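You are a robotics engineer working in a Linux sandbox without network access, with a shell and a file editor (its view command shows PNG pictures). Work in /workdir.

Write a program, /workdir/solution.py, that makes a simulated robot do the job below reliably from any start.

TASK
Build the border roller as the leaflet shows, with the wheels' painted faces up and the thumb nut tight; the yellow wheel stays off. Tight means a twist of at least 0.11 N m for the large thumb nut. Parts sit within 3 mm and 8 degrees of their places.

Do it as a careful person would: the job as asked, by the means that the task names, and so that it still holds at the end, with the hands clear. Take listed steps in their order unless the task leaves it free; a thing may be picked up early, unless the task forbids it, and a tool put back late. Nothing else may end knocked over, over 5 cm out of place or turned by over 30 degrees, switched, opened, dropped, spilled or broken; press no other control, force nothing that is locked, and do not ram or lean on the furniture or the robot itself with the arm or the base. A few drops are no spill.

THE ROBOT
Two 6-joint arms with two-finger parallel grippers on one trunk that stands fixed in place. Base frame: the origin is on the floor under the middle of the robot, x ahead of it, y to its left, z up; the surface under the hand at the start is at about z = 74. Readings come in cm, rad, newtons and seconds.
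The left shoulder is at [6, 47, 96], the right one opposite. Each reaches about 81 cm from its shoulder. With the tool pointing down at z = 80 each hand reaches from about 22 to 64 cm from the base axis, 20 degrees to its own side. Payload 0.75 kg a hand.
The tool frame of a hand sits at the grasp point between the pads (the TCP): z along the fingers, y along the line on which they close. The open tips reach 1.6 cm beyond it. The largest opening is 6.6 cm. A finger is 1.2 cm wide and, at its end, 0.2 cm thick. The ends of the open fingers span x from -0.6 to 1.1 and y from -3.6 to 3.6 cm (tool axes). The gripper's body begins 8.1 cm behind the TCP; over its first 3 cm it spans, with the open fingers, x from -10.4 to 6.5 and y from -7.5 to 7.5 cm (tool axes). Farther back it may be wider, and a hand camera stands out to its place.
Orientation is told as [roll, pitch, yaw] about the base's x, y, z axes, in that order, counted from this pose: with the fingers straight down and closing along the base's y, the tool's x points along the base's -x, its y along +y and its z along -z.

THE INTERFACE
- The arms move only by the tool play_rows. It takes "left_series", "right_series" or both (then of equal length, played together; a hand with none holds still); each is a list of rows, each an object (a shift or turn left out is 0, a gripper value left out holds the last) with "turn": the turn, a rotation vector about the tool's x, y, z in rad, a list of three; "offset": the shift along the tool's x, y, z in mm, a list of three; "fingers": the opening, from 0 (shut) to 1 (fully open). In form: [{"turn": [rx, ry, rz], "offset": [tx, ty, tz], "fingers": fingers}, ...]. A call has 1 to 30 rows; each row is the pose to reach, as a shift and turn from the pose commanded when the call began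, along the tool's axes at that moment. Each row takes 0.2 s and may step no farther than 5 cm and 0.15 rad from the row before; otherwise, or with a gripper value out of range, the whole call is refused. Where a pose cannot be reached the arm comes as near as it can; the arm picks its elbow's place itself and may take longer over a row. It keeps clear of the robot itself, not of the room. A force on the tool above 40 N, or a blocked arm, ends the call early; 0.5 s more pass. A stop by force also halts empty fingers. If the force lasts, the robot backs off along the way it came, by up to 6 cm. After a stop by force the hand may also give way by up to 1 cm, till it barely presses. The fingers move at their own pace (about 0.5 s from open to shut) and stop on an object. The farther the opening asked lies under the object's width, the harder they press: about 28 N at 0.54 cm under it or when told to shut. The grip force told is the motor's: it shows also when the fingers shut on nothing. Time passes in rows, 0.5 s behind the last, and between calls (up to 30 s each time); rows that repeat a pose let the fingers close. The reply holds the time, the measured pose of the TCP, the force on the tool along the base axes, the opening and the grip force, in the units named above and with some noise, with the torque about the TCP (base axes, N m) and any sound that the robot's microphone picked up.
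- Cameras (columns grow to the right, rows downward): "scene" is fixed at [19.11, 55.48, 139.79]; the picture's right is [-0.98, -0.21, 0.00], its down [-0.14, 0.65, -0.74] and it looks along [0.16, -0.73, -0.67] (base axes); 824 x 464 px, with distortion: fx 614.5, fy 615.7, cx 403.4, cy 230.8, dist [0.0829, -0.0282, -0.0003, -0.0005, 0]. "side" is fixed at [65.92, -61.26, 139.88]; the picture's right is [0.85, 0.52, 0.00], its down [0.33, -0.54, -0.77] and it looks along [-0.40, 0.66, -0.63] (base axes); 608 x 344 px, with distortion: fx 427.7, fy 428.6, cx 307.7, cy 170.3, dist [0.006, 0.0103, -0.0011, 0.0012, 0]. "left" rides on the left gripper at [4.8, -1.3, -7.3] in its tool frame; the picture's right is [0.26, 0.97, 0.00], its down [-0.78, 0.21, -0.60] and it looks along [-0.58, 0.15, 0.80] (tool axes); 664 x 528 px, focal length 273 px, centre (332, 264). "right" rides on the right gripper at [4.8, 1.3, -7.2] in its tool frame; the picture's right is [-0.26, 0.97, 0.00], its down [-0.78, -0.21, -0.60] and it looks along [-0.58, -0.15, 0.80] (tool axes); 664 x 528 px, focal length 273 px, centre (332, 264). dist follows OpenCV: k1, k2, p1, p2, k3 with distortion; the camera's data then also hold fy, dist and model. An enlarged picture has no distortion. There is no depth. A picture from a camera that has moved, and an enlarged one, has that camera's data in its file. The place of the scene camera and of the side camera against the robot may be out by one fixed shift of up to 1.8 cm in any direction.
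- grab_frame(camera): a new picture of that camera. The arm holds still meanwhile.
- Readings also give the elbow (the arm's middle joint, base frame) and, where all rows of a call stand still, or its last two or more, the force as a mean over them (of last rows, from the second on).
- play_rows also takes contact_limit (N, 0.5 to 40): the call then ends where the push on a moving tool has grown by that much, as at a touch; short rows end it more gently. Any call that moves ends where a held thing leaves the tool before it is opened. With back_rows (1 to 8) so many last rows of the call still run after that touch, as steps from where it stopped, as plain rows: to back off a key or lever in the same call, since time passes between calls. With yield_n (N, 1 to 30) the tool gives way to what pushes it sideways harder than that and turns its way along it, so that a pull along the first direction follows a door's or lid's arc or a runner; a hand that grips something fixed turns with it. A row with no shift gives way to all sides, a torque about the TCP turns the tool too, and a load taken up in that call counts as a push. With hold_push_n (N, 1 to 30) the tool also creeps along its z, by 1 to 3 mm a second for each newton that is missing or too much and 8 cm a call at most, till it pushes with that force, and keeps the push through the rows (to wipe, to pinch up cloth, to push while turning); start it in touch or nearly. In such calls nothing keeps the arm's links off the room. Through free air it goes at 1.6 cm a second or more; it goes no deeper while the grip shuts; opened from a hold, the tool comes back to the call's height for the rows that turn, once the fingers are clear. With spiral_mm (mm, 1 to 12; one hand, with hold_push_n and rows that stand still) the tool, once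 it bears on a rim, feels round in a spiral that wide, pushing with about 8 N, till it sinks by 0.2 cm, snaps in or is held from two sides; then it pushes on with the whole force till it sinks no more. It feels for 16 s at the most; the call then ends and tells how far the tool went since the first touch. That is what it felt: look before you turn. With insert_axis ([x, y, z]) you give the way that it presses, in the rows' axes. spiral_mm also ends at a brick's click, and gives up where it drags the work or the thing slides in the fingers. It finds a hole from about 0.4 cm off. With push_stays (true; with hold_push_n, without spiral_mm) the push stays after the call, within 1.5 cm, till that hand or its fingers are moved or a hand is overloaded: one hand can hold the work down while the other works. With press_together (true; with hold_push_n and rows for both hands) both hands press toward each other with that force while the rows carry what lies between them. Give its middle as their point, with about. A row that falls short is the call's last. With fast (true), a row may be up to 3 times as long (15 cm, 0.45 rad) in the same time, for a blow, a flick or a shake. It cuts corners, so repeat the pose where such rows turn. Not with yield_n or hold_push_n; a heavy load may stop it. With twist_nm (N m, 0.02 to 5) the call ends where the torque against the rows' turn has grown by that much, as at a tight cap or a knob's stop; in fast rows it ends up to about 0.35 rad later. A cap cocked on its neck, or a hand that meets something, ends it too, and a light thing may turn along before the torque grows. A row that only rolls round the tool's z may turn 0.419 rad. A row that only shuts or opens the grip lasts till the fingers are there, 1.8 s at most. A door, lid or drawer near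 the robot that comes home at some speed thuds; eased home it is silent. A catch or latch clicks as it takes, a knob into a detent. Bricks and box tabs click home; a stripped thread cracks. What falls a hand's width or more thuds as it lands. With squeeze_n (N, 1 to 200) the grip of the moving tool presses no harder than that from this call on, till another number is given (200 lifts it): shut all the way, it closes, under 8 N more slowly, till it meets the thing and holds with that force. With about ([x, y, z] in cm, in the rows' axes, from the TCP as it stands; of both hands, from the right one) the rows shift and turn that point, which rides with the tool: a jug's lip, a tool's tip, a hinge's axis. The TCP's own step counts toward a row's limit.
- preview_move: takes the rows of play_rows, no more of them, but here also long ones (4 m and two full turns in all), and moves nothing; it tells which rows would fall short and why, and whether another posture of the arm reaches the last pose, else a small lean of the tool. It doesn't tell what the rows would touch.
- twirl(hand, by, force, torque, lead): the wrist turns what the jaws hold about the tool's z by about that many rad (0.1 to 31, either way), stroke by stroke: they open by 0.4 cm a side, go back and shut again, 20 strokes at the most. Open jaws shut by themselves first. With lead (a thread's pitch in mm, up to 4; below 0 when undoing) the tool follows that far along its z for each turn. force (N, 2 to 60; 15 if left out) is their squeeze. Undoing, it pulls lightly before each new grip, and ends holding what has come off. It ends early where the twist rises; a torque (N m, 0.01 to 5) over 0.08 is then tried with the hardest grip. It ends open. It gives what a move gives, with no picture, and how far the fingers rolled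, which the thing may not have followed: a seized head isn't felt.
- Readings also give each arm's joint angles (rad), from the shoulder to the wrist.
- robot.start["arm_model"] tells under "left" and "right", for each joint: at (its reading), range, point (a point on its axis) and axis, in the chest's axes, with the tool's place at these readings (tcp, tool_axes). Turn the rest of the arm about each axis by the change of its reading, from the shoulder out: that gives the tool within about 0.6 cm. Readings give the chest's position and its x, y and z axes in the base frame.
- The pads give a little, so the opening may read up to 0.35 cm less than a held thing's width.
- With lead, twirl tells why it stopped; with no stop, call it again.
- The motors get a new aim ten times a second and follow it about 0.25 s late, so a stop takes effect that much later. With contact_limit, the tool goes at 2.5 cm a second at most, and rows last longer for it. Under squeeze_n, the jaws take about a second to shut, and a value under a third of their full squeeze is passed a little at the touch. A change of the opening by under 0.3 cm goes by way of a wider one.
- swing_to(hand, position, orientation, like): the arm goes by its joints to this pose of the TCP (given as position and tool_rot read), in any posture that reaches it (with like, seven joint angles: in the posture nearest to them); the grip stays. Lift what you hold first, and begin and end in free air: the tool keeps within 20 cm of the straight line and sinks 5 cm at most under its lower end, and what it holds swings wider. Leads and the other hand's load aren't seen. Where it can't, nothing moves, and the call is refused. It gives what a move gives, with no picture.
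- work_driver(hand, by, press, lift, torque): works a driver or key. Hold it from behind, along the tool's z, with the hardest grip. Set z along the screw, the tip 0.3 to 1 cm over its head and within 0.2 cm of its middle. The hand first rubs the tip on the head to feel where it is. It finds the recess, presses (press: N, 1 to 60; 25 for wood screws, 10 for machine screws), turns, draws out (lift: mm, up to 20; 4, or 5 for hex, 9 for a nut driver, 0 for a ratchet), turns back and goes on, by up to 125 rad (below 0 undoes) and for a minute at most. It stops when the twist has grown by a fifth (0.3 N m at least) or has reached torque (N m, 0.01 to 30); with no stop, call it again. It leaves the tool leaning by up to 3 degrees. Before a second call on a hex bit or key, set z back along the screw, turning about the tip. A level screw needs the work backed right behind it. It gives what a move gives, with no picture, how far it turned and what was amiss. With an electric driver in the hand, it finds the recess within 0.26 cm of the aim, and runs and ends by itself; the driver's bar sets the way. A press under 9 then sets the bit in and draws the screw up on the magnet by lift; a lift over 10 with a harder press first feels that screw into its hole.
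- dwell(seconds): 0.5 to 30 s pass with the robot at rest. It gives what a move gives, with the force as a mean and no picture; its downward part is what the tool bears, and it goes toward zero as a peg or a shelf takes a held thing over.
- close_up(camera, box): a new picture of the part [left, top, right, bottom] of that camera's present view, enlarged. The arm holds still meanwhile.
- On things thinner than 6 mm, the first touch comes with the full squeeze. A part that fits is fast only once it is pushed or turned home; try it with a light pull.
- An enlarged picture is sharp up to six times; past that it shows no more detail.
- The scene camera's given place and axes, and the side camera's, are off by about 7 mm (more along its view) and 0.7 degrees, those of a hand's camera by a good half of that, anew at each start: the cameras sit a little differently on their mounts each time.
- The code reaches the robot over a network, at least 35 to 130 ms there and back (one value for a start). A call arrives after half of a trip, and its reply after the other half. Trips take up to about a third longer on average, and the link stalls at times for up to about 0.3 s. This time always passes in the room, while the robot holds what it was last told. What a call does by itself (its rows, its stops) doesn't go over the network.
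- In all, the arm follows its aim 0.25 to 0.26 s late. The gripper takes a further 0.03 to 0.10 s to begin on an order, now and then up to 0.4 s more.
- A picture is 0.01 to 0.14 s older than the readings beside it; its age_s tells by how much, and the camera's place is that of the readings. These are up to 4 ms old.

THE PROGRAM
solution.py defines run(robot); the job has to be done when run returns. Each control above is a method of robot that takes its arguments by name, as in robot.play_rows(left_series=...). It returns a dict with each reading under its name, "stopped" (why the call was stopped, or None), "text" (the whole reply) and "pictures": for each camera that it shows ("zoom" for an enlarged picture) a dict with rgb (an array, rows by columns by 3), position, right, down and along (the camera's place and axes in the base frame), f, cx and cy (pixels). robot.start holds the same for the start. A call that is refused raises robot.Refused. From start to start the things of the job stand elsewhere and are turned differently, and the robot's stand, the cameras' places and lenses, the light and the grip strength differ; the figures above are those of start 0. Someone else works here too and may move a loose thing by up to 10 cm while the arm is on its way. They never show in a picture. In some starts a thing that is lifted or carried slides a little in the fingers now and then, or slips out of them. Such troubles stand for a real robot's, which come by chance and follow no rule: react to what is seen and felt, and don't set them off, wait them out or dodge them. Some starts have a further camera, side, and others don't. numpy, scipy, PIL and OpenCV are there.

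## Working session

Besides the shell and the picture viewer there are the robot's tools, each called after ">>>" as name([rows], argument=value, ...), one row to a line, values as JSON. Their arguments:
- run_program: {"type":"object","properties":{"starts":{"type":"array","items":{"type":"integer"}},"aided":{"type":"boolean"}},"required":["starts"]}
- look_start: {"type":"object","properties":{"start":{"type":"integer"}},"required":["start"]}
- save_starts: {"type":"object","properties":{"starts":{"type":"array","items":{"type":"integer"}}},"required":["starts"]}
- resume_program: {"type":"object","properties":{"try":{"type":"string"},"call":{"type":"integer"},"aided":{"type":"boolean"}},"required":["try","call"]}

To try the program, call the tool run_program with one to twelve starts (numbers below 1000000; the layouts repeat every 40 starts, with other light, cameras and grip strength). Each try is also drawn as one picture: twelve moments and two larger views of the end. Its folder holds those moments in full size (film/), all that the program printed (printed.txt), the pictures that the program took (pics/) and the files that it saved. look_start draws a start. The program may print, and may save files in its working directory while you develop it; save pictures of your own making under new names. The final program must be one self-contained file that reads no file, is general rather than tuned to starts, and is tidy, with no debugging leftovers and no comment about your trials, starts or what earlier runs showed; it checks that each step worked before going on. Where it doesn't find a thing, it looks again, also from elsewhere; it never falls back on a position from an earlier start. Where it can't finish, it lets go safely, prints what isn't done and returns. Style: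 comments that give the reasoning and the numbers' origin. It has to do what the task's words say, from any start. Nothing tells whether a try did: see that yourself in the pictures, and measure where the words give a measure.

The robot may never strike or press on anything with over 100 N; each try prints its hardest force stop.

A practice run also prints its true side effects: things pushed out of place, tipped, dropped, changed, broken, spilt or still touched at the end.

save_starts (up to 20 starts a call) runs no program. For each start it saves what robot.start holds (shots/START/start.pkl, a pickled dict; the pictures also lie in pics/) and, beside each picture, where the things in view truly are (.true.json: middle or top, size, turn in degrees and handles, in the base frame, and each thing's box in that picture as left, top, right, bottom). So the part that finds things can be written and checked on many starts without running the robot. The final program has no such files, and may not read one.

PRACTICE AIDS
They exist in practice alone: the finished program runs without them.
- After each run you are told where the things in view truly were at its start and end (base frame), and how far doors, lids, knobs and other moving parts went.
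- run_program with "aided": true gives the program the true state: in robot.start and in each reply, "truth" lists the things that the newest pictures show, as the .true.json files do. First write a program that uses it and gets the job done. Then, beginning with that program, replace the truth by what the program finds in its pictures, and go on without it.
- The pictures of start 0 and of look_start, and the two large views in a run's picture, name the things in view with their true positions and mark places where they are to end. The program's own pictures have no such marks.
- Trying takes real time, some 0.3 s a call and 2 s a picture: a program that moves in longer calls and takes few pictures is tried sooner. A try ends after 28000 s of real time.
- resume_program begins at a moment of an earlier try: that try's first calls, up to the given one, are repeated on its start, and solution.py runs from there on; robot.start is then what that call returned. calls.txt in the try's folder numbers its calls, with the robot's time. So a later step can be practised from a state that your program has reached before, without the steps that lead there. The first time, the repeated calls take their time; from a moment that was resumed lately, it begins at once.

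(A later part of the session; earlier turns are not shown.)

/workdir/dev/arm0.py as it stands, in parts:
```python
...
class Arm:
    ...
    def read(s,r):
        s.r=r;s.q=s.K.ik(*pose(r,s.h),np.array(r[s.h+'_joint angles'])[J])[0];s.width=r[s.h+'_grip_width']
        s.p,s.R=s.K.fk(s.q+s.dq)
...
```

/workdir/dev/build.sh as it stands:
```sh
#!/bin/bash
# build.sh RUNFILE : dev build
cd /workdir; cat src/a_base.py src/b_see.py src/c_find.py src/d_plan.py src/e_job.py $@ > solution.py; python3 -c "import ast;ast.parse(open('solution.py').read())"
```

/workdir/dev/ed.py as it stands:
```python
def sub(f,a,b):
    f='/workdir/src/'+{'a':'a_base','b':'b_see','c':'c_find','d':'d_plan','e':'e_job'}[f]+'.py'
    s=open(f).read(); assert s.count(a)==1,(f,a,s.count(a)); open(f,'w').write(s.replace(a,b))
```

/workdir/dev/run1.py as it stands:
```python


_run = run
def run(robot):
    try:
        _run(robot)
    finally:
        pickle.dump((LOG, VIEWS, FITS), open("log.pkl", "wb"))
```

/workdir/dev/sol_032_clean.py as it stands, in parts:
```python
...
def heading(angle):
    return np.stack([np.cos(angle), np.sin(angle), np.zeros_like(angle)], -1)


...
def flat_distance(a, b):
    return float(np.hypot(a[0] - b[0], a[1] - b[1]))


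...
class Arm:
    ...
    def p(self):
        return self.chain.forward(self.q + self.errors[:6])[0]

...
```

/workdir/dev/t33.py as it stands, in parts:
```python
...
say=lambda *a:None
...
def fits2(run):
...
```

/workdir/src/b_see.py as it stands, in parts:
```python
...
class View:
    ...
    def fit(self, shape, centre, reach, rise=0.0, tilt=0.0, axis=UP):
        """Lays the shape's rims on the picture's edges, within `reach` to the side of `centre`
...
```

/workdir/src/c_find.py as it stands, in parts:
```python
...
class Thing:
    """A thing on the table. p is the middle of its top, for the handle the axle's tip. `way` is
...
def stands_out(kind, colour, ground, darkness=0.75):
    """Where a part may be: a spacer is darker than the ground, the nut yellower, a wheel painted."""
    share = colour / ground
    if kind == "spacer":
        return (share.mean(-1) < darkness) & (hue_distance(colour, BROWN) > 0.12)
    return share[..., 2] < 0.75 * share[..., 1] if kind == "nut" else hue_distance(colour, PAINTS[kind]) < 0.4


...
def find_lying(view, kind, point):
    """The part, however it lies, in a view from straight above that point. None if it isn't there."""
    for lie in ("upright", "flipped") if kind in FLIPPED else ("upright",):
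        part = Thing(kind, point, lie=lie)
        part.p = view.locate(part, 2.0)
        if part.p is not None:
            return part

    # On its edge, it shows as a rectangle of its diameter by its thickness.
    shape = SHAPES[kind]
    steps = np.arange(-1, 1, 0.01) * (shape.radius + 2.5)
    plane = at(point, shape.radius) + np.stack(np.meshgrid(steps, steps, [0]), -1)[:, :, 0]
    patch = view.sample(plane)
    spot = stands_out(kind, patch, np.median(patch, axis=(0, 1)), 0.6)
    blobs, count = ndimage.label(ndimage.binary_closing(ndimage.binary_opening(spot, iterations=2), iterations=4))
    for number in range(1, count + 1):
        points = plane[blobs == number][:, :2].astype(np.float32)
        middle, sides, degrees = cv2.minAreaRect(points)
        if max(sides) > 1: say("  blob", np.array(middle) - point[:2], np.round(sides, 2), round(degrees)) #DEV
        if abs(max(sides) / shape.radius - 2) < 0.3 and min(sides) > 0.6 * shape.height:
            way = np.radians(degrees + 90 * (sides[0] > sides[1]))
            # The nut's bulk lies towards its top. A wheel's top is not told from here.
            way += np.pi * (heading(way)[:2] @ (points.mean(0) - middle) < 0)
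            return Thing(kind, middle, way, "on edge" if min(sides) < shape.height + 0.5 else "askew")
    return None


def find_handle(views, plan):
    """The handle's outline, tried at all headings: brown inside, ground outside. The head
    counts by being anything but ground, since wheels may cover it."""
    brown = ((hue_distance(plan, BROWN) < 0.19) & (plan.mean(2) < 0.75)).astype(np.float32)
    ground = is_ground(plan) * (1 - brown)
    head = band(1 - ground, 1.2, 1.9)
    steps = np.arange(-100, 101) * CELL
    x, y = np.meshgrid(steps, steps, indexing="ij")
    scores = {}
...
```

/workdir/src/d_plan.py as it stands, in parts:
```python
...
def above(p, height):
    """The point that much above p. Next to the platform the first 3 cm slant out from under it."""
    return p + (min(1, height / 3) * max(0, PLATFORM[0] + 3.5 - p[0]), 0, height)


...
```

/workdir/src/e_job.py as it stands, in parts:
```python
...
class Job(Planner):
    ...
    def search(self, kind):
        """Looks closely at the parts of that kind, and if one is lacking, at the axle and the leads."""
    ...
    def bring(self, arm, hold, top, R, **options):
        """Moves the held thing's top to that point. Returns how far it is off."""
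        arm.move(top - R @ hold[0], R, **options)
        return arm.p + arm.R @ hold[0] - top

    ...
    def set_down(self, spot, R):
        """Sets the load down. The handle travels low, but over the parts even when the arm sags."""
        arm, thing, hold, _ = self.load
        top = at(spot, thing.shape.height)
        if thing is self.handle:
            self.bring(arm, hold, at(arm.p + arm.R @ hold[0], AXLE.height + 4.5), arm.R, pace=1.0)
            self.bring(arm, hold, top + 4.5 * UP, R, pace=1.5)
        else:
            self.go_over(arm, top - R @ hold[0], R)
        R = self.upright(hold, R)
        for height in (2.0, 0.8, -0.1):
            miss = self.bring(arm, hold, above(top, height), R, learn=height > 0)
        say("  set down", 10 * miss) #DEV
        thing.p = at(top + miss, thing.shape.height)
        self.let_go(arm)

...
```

View /workdir/dev/m.png

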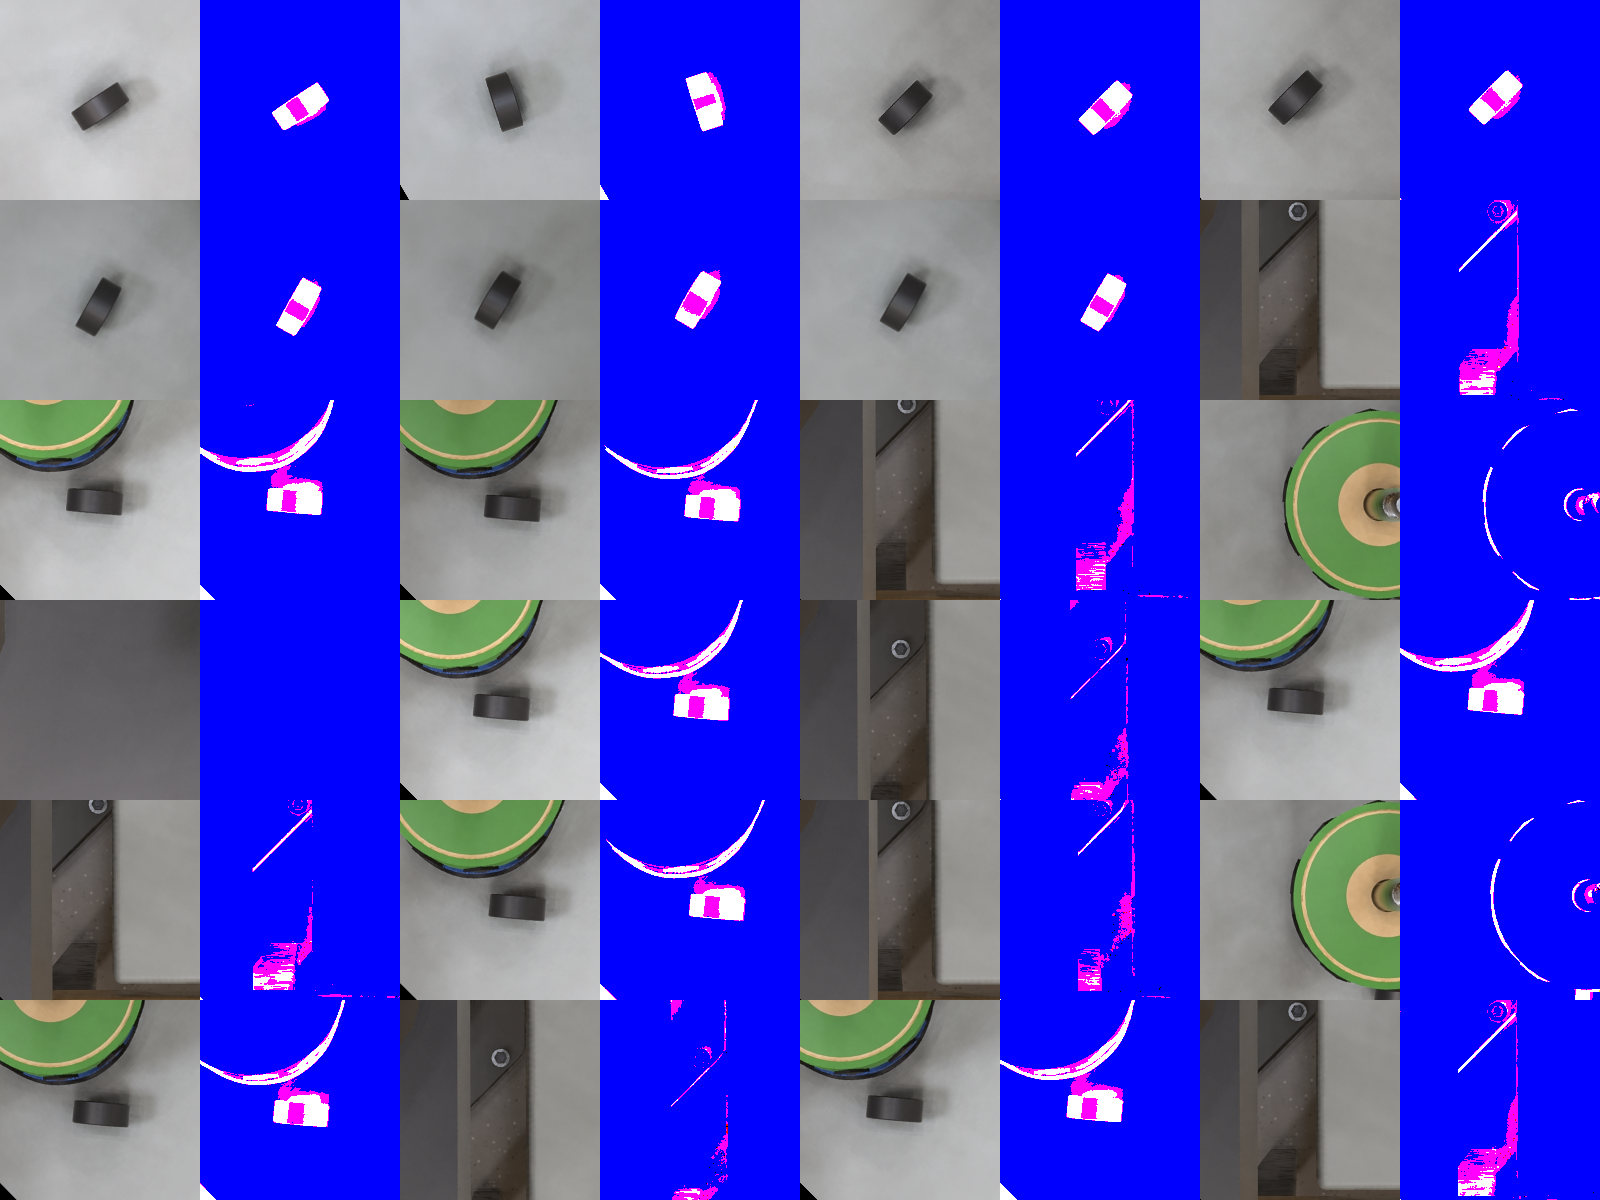

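```bash
cd /workdir/dev; cat > /tmp/e2.py <<'E'
import sys; sys.path.insert(0,'/workdir/dev')
from ed import sub
src=open('/workdir/src/c_find.py').read()
a=src.index("    spot = stands_out(kind, patch, np.median"); b=src.index("def find_handle(")
new='''    for darkness in (0.47, 0.53, 0.6):    # between a spacer's glint and its shadow
        spot = stands_out(kind, patch, np.median(patch, axis=(0, 1)), darkness)
        blobs, count = ndimage.label(ndimage.binary_closing(ndimage.binary_opening(spot, iterations=2), iterations=4))
        for number in range(1, count + 1):
            points = plane[blobs == number][:, :2].astype(np.float32)
            middle, sides, degrees = cv2.minAreaRect(points)
            if max(sides) > 1: say("  blob", darkness, np.array(middle) - point[:2], np.round(sides, 2), round(degrees)) #DEV
            if (abs(max(sides) / shape.radius - 2) < 0.3 and min(sides) > 0.6 * shape.height
                    and flat_distance(middle, point) < shape.radius + 0.7):
                way = np.radians(degrees + 90 * (sides[0] > sides[1]))
                # The nut's bulk lies towards its top. A wheel's top is not told from here.
                way += np.pi * (heading(way)[:2] @ (points.mean(0) - middle) < 0)
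                return Thing(kind, middle, way, "on edge" if min(sides) < shape.height + 0.5 else "askew")
    return None


'''
open('/workdir/src/c_find.py','w').write(src[:a]+new+src[b:])
sub('e','''        for height in (2.0, 0.8, -0.1):
            miss = self.bring(arm, hold, above(top, height), R, learn=height > 0)
''','''        for height in (3.5, 2.6, 1.7, 0.8, -0.1):
            miss = self.bring(arm, hold, above(top, height), R, learn=height > 0)
            say("    lower", height, 10 * miss) #DEV
            if miss[2] > 0.6:    # it has slid down in the fingers and stands already
                break
''')
E
python3 /tmp/e2.py; cat > t34.py <<'E'
from t33 import *
for run in sys.argv[1:]:
    for v,shape,point,pic in fits2(run):
        if shape.radius!=1.0 or v.fit(shape,point,2.0)[2]>.45: continue
        import __main__,t33
        t33.FITS=[];p=find_lying(v,'spacer',point)
        print(run,pic[-12:],point[:2],p and (p.p[:2],p.lie,round(np.degrees(p.way)%180)))
E
python3 t34.py 036_start19 036_start34 035_start3 035_start35 036_start13; grep -h "aimed\|set down" ../runs/03[02]_*/dev.txt | tr -d '[]' | awk '{print $(NF)}' | sort -n | awk '{a[NR]=$1} END {print NR,a[1],a[int(NR/2)],a[NR-2],a[NR-1],a[NR]}'
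```

```text
036_start19 406_zoom.png [46.   4.2] (array([46.04,  4.47]), 'on edge', 56)
036_start34 308_zoom.png [ 47.2 -19.2] (array([ 47.43, -19.18]), 'on edge', 162)
035_start3 328_zoom.png [34. 12.] (array([34.23, 12.32]), 'on edge', 45)
035_start3 347_zoom.png [34. 12.] (array([33.86, 11.93]), 'on edge', 45)
035_start35 343_zoom.png [44. -4.] (array([44.03, -3.77]), 'on edge', 29)
035_start35 363_zoom.png [ 38. -12.] (array([ 37.98, -12.04]), 'on edge', 29)
035_start35 402_zoom.png [44. -4.] (array([44.19, -3.95]), 'on edge', 30)
036_start13 406_zoom.png [19.  24.4] None
036_start13 408_zoom.png [27.8  5.6] (array([27.61,  5.48]), 'on edge', 95)
036_start13 449_zoom.png [27.2  5.4] (array([27.62,  5.54]), 'on edge', 90)
036_start13 451_zoom.png [18.4 24.6] None
036_start13 453_zoom.png [24.2  2. ] None
036_start13 455_zoom.png [14.2 21. ] None
036_start13 498_zoom.png [27.6  5.4] (array([27.65,  5.47]), 'on edge', 96)
036_start13 500_zoom.png [18.6 18.8] None
036_start13 557_zoom.png [27.8  5.6] (array([27.65,  5.48]), 'on edge', 94)
036_start13 559_zoom.png [19.2 24.6] None
036_start13 600_zoom.png [27.   5.4] (array([27.59,  5.48]), 'on edge', 95)
036_start13 602_zoom.png [18.4 24.6] None
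036_start13 604_zoom.png [24.   2.2] None
036_start13 646_zoom.png [27.6  5.2] (array([27.63,  5.5 ]), 'on edge', 95)
036_start13 648_zoom.png [18.6 18. ] None
036_start13 689_zoom.png [27.8  5.4] (array([27.61,  5.57]), 'on edge', 90)
036_start13 691_zoom.png [19.  24.4] None
72 -2.82 0.11 2.22 2.73 3.81
```

```bash
cd /workdir; python3 - <<'E'
import sys; sys.path.insert(0,'/workdir/dev')
from ed import sub
sub('e','''            if miss[2] > 0.6:    # it has slid down in the fingers and stands already
''','''            if thing is self.handle and miss[2] > 0.6:    # its axle has slid down in the fingers
''')
import glob,re
for f in sorted(glob.glob('runs/0[23]*/dev.txt')):
    if '/034' in f or '/035' in f or '/033' in f: continue
    L=open(f).read().split('\n')
    for i,l in enumerate(L):
        if 'STOPPED' in l and 'left the tool' in l:
            pk=[x for x in L[:i] if 'PICK' in x][-1]
            print(f.split('/')[1],pk[:60],'|',re.search(r'measured one (\[.*?\])',l).group(1),'| prev:',L[i-1][:40])
E
```

```text
020_start36 [56] PICK handle [35.6  5.4] left -90.0 0.0 | [26.25  1.77 84.35] | prev: [80]   closed 0.7 [-0.61 -1.53 -3.28]
020_start49 [210] PICK green [ 53.45 -11.62] right 150.0 -28.0 | [ 53.36 -11.29  87.79] | prev: [233]   closed 4.95 [ 2.38  1.24 -1.93]
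021_start1 [93] PICK spacer [41.86 22.54] left -30.0 0.0 | [41.6  22.86 86.98] | prev: [107]   grip 1.81
021_start30 [165] PICK spacer [34.29 -2.08] right 150.0 15.0 | [34.8  -1.95 88.2 ] | prev: [180]   grip 1.73
021_start9 [209] PICK green [ 53.55 -11.59] right 150.0 -28.0 | [ 52.86 -11.45  87.77] | prev: [228]   grip 4.93
021_start9 [424] PICK nut [35.18 21.72] left -45.0 0.0 | [35.35 21.84 89.4 ] | prev: [435]   grip 2.25
021_start9 [501] PICK nut [34.45 20.75] left -45.0 -10.0 | [34.69 20.87 87.65] | prev: [527]   grip 2.18
024_start10 [309] PICK nut [ 39.06 -28.29] right 90.0 0.0 | [ 39.09 -27.83  88.81] | prev: [322]   grip 2.33
024_start13 [315] PICK nut [29.21 21.33] left -30.0 0.0 | [29.69 21.14 89.21] | prev: [325]   grip 2.34
025_start20 [271] PICK red [29.06 28.98] left -30.0 0.0 | [29.5  28.78 89.34] | prev: [284]   grip 4.94
025_start28 [274] PICK red [29.85 23.9 ] left -45.0 0.0 | [30.11 23.72 89.36] | prev: [283]   grip 5.04
025_start39 [130] PICK blue [28.28 20.44] left -15.0 0.0 | [28.69 20.44 89.14] | prev: [140]   grip 5.06
030_start78 [350] PICK red [33.51 15.03] left -45.0 0.0 | [33.57 15.13 89.27] | prev: [360]   grip 5.1
030_start78 [481] PICK nut [30.01  3.43] left -165.0 15.0 | [29.87  3.13 89.42] | prev: [495]   grip 2.37Traceback (most recent call last):
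  File "<stdin>", line 12, in <module>
IndexError: list index out of range
```

```bash
cd /workdir/dev; (OMP_NUM_THREADS=1 python3 t14.py $(seq 0 19) > /tmp/a.txt 2>&1 &  OMP_NUM_THREADS=1 python3 t14.py $(seq 20 39) > /tmp/b.txt 2>&1; wait); cat /tmp/a.txt /tmp/b.txt | cut -c1-210
```

```text
0 n=8 h=[37. -3.] -156 MOVE(4346>51) r-45/0 to [34.  0.] -81 stay(35) sp:r-10(3) bl:l10(3) sp:r10(7) gr:r0(1) sp:r-20(9) re:l-10(4) nu:l15(13) 9s
1 n=8 h=[37. -1.] -168 MOVE(3364>40) l-90/10 to [26.  2.] -78 stay(24) sp:l0(0) bl:l-10(7) sp:l0(0) gr:r0(2) sp:l15(6) re:l0(0) nu:r20(14) 8s
2 n=8 h=[34. -5.] 133 MOVE(3612>18) r60/0 to [28.  0.] 88 stay(5) sp:l0(0) bl:l10(2) sp:l-0(0) gr:r-10(3) sp:r0(1) re:l0(0) nu:l0(0) 5s
3 n=8 h=[51. 20.] -175 MOVE(1754>49) l75/0 to [32.  0.] 80 stay(31) sp:l10(3) bl:l0(1) sp:r-10(4) gr:r10(13) sp:r-20(10) re:l-0(1) nu:l15(5) 10s
4 n=8 h=[ 48. -10.] -167 MOVE(1333>64) r90/10 to [ 46. -12.] 148 stay(50) sp:r-10(5) bl>l0(28) bl:r25(14) sp:r15(5) gr:r-0(1) sp>l25(20) sp:r0(0) re:r10(3) nu:r0(1) 27s
5 n=8 h=[44. 20.] 78 MOVE(1586>85) l-30/0 to [34.  2.] 78 MOVE(71>70) r-0/10 to [ 46. -14.] 123 stay(54) sp:r0(2) bl>l0(15) bl:r0(2) sp>l0(14) sp:r0(0) gr:r-10(3) sp:r20(14) re>l0(13) re:r0(0) nu:r10(2) 43s
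6 n=8 h=[30.  2.] 79 stay(18) sp:r0(1) bl:r15(9) sp:r0(2) gr:r0(1) sp:r15(10) re:l0(0) nu:r0(1) 3s
7 n=8 h=[ 45. -17.] 151 MOVE(56>45) r75/0 to [30.  2.] 61 stay(22) sp:l0(0) bl:r15(10) sp:r0(1) gr:r0(1) sp:r25(14) re:l15(5) nu:r0(1) 8s
8 n=8 h=[26. -5.] -97 MOVE(2442>24) r-0/-0 to [24.  2.] -67 stay(11) sp:l-10(3) bl:l10(3) sp:r0(2) gr:r0(0) sp:r-10(4) re:l0(1) nu:l10(2) 3s
9 n=8 h=[57. 12.] 178 MOVE(1662>91) l-60/15 to [34.  0.] 58 stay(39) sp:l0(1) bl:l0(1) sp:l0(1) gr:r-28(30) sp:l20(10) re:l10(3) nu:l0(1) 7s
10 n=8 h=[ 47. -10.] -160 MOVE(2364>36) r90/10 to [30. -2.] -85 stay(20) sp:r0(0) bl:l15(9) sp:l15(9) gr:r-0(0) sp:r20(9) re:l0(1) nu:r0(0) 3s
11 n=8 h=[53.  8.] -179 MOVE(2477>93) l-60/15 to [36.  0.] 76 stay(49) sp:l-10(3) bl:l-10(3) sp:l-10(4) gr:r25(18) sp:l-10(6) re:l-10(3) nu:l25(17) 9s
12 n=8 h=[40.  7.] -143 MOVE(1069>25) l-75/0 to [28.  2.] -38 stay(8) sp:l0(0) bl:l10(3) sp:l0(0) gr:r0(1) sp:r-10(5) re:l0(0) nu:l0(0) 3s
13 n=8 h=[26.  4.] -10 MOVE(1110>25) l-90/0 to [26.  2.] -40 stay(12) sp:l0(0) bl:l10(2) sp:l0(0) gr:r0(3) sp:r-10(3) re:l20(8) nu:l0(0) 3s
14 n=8 h=[54. -2.] -168 MOVE(1297>66) l-75/40 to [32.  0.] -63 stay(18) sp:r0(1) bl:l20(13) sp:l-10(5) gr:r0(1) sp:l15(5) re:l0(1) nu:l0(3) 10s
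15 n=8 h=[36.  7.] -75 MOVE(67>44) l-0/-0 to [34.  0.] -45 stay(28) sp:l0(1) bl:l15(7) sp:l0(2) gr:r15(6) sp:l15(6) re:l25(14) nu:r0(1) 8s
16 n=8 h=[49. -2.] -152 MOVE(1210>49) l-60/30 to [30. -2.] -92 stay(20) sp:r-0(0) bl:l20(11) sp:r0(0) gr:r0(0) sp:l15(7) re:l0(1) nu:r-10(8) 5s
17 n=8 h=[39.  8.] -159 MOVE(1147>50) l-90/0 to [26.  4.] -39 stay(32) sp:l0(0) bl:l0(0) sp:l0(0) gr:r0(9) sp:l-10(8) re:l0(2) nu:r-10(8) 4s
18 n=8 h=[36. -3.] -165 MOVE(4699>37) r90/0 to [26.  0.] -75 stay(20) sp:r0(1) bl:r15(5) sp:r-10(5) gr:l0(2) sp:r20(15) re:l0(2) nu:l0(0) 8s
19 n=8 h=[40. -0.] -160 MOVE(2167>30) l-60/10 to [26.  0.] -85 stay(13) sp:r0(1) bl:l20(11) sp:l10(3) gr:r0(0) sp:l-10(3) re:l-0(2) nu:l0(0) 4s
20 n=8 h=[39.  0.] 151 MOVE(1168>28) r75/10 to [24.  4.] 76 stay(10) sp:l-10(3) bl:l15(6) sp:l0(1) gr:r-10(4) sp:r0(1) re:l0(0) nu:l0(0) 5s
21 n=8 h=[46.  4.] -170 MOVE(1138>67) l-75/15 to [30.  4.] -80 MOVE(49>42) l-150/0 to [30.  0.] 40 stay(25) sp:r0(0) bl:l0(0) sp:r0(2) gr:l25(18) sp:r-10(12) re:l0(0) nu:l0(0) 16s
22 n=8 h=[39. -1.] -155 MOVE(3219>38) r-75/-10 to [26. -2.] -50 stay(19) sp:l0(0) bl:r20(9) sp:l0(0) gr:r0(0) sp:l15(13) re:l-10(5) nu:l0(0) 12s
23 n=8 h=[37.  3.] -107 MOVE(68>39) l-30/10 to [34.  0.] -107 stay(26) sp:l0(1) bl:l0(1) sp:l0(2) gr:l10(6) sp:l10(11) re:l-0(2) nu:r-10(4) 5s
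24 n=8 h=[37.  6.] -161 MOVE(3433>26) l-90/0 to [26.  4.] -86 stay(11) sp:l0(1) bl:l0(0) sp:l-10(3) gr:r0(2) sp:l15(5) re:l0(0) nu:r0(1) 5s
25 n=8 h=[49.  1.] -165 MOVE(1225>56) l-60/25 to [32.  0.] -90 stay(31) sp:l10(3) bl>l35(28) bl:l0(1) sp:r-10(3) gr:l20(13) sp:l-10(3) re:l0(1) nu:l10(3) 19s
26 n=8 h=[45.  5.] -162 MOVE(103>32) l-60/10 to [30.  2.] 93 stay(14) sp:l0(0) bl:l15(7) sp:l0(0) gr:r0(1) sp:r15(7) re:l0(0) nu:r0(2) 5s
27 n=8 h=[34.  4.] 89 MOVE(1115>51) l15/0 to [24.  4.] 44 stay(37) sp:l10(3) bl:r0(1) sp:r-0(1) gr:r0(1) sp:l20(9) re:l-20(17) nu:r30(25) 12s
28 n=8 h=[36.  6.] -148 MOVE(3591>27) l-75/0 to [26.  0.] -28 stay(9) sp:l0(0) bl:l0(1) sp:l0(1) gr:r-0(6) sp:l10(2) re:l0(0) nu:l0(0) 5s
29 n=8 h=[43.  4.] -141 MOVE(1153>37) l-60/10 to [28.  2.] -81 stay(22) sp:l0(0) bl:l0(0) sp:r-10(4) gr:l0(0) sp:l30(23) re:r0(1) nu:l20(9) 10s
30 n=8 h=[49.  4.] 167 MOVE(1254>68) l-90/20 to [28. -2.] -88 stay(43) sp:r10(4) bl:l0(1) sp:r10(11) gr:r0(0) sp:r-28(25) re:l-0(3) nu:l15(9) 10s
31 n=8 h=[35. -2.] -101 MOVE(1082>62) l-30/10 to [34.  0.] -101 stay(48) sp:r0(2) bl:l-10(3) sp:r15(14) gr:l0(1) sp:l-28(28) re:l0(1) nu:l20(9) 18s
32 n=8 h=[38. 12.] -119 MOVE(1081>50) l-45/0 to [26.  0.] -29 stay(34) sp:l0(0) bl:l15(10) sp:l10(4) gr:r15(6) sp:r-10(9) re:l0(0) nu:l-28(19) 6s
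33 n=8 h=[43.  9.] -91 stay(67) sp:l25(15) bl:l10(2) sp>r15(21) sp:l-10(4) gr>r20(28) gr:l15(8) sp>r35(34) sp:l-10(4) re:l-10(4) nu:l10(2) 48s
34 n=8 h=[44.  0.] -172 MOVE(2140>28) l-60/15 to [28.  0.] -82 stay(9) sp:r0(0) bl:l10(4) sp:l10(2) gr:r0(0) sp:l-10(4) re:l0(0) nu:l0(0) 5s
35 n=8 h=[57. -4.] 80 MOVE(2325>86) r15/35 to [ 48. -14.] 125 stay(55) sp:r0(1) bl:r10(3) sp:r0(1) gr:r-0(1) sp:r0(3) re>l25(20) re:r0(0) nu:r-10(3) 7s
36 n=8 h=[36.  5.] -126 MOVE(1208>123) l-45/0 to [26.  2.] -81 stay(110) sp:r0(1) bl:l15(6) sp:r20(16) gr:r0(1) sp:l30(23) re:l0(2) nu>r40(88) nu:r0(0) 27s
37 n=8 h=[53. 15.] -145 MOVE(132>71) l-60/10 to [40. 12.] -70 stay(53) sp:l0(0) bl:l0(0) sp:l0(0) gr:l-20(16) sp:l20(9) re:l10(2) nu:l15(6) 10s
38 n=8 h=[41. 18.] -90 stay(54) sp:l10(8) bl:l15(7) sp>r0(13) sp:l0(0) gr>r-10(15) gr:l0(1) sp>r0(13) sp:l0(0) re:l15(6) nu:l0(0) 29s
39 n=8 h=[42.  4.] -167 MOVE(1111>32) l-90/10 to [26.  0.] -77 stay(15) sp:l0(0) bl:l0(1) sp:l0(0) gr:r0(0) sp:r25(17) re:l20(8) nu:l0(0) 9s
```

```bash
cd /workdir; dev/build.sh dev/run1.py
```

```text
(no output)
```

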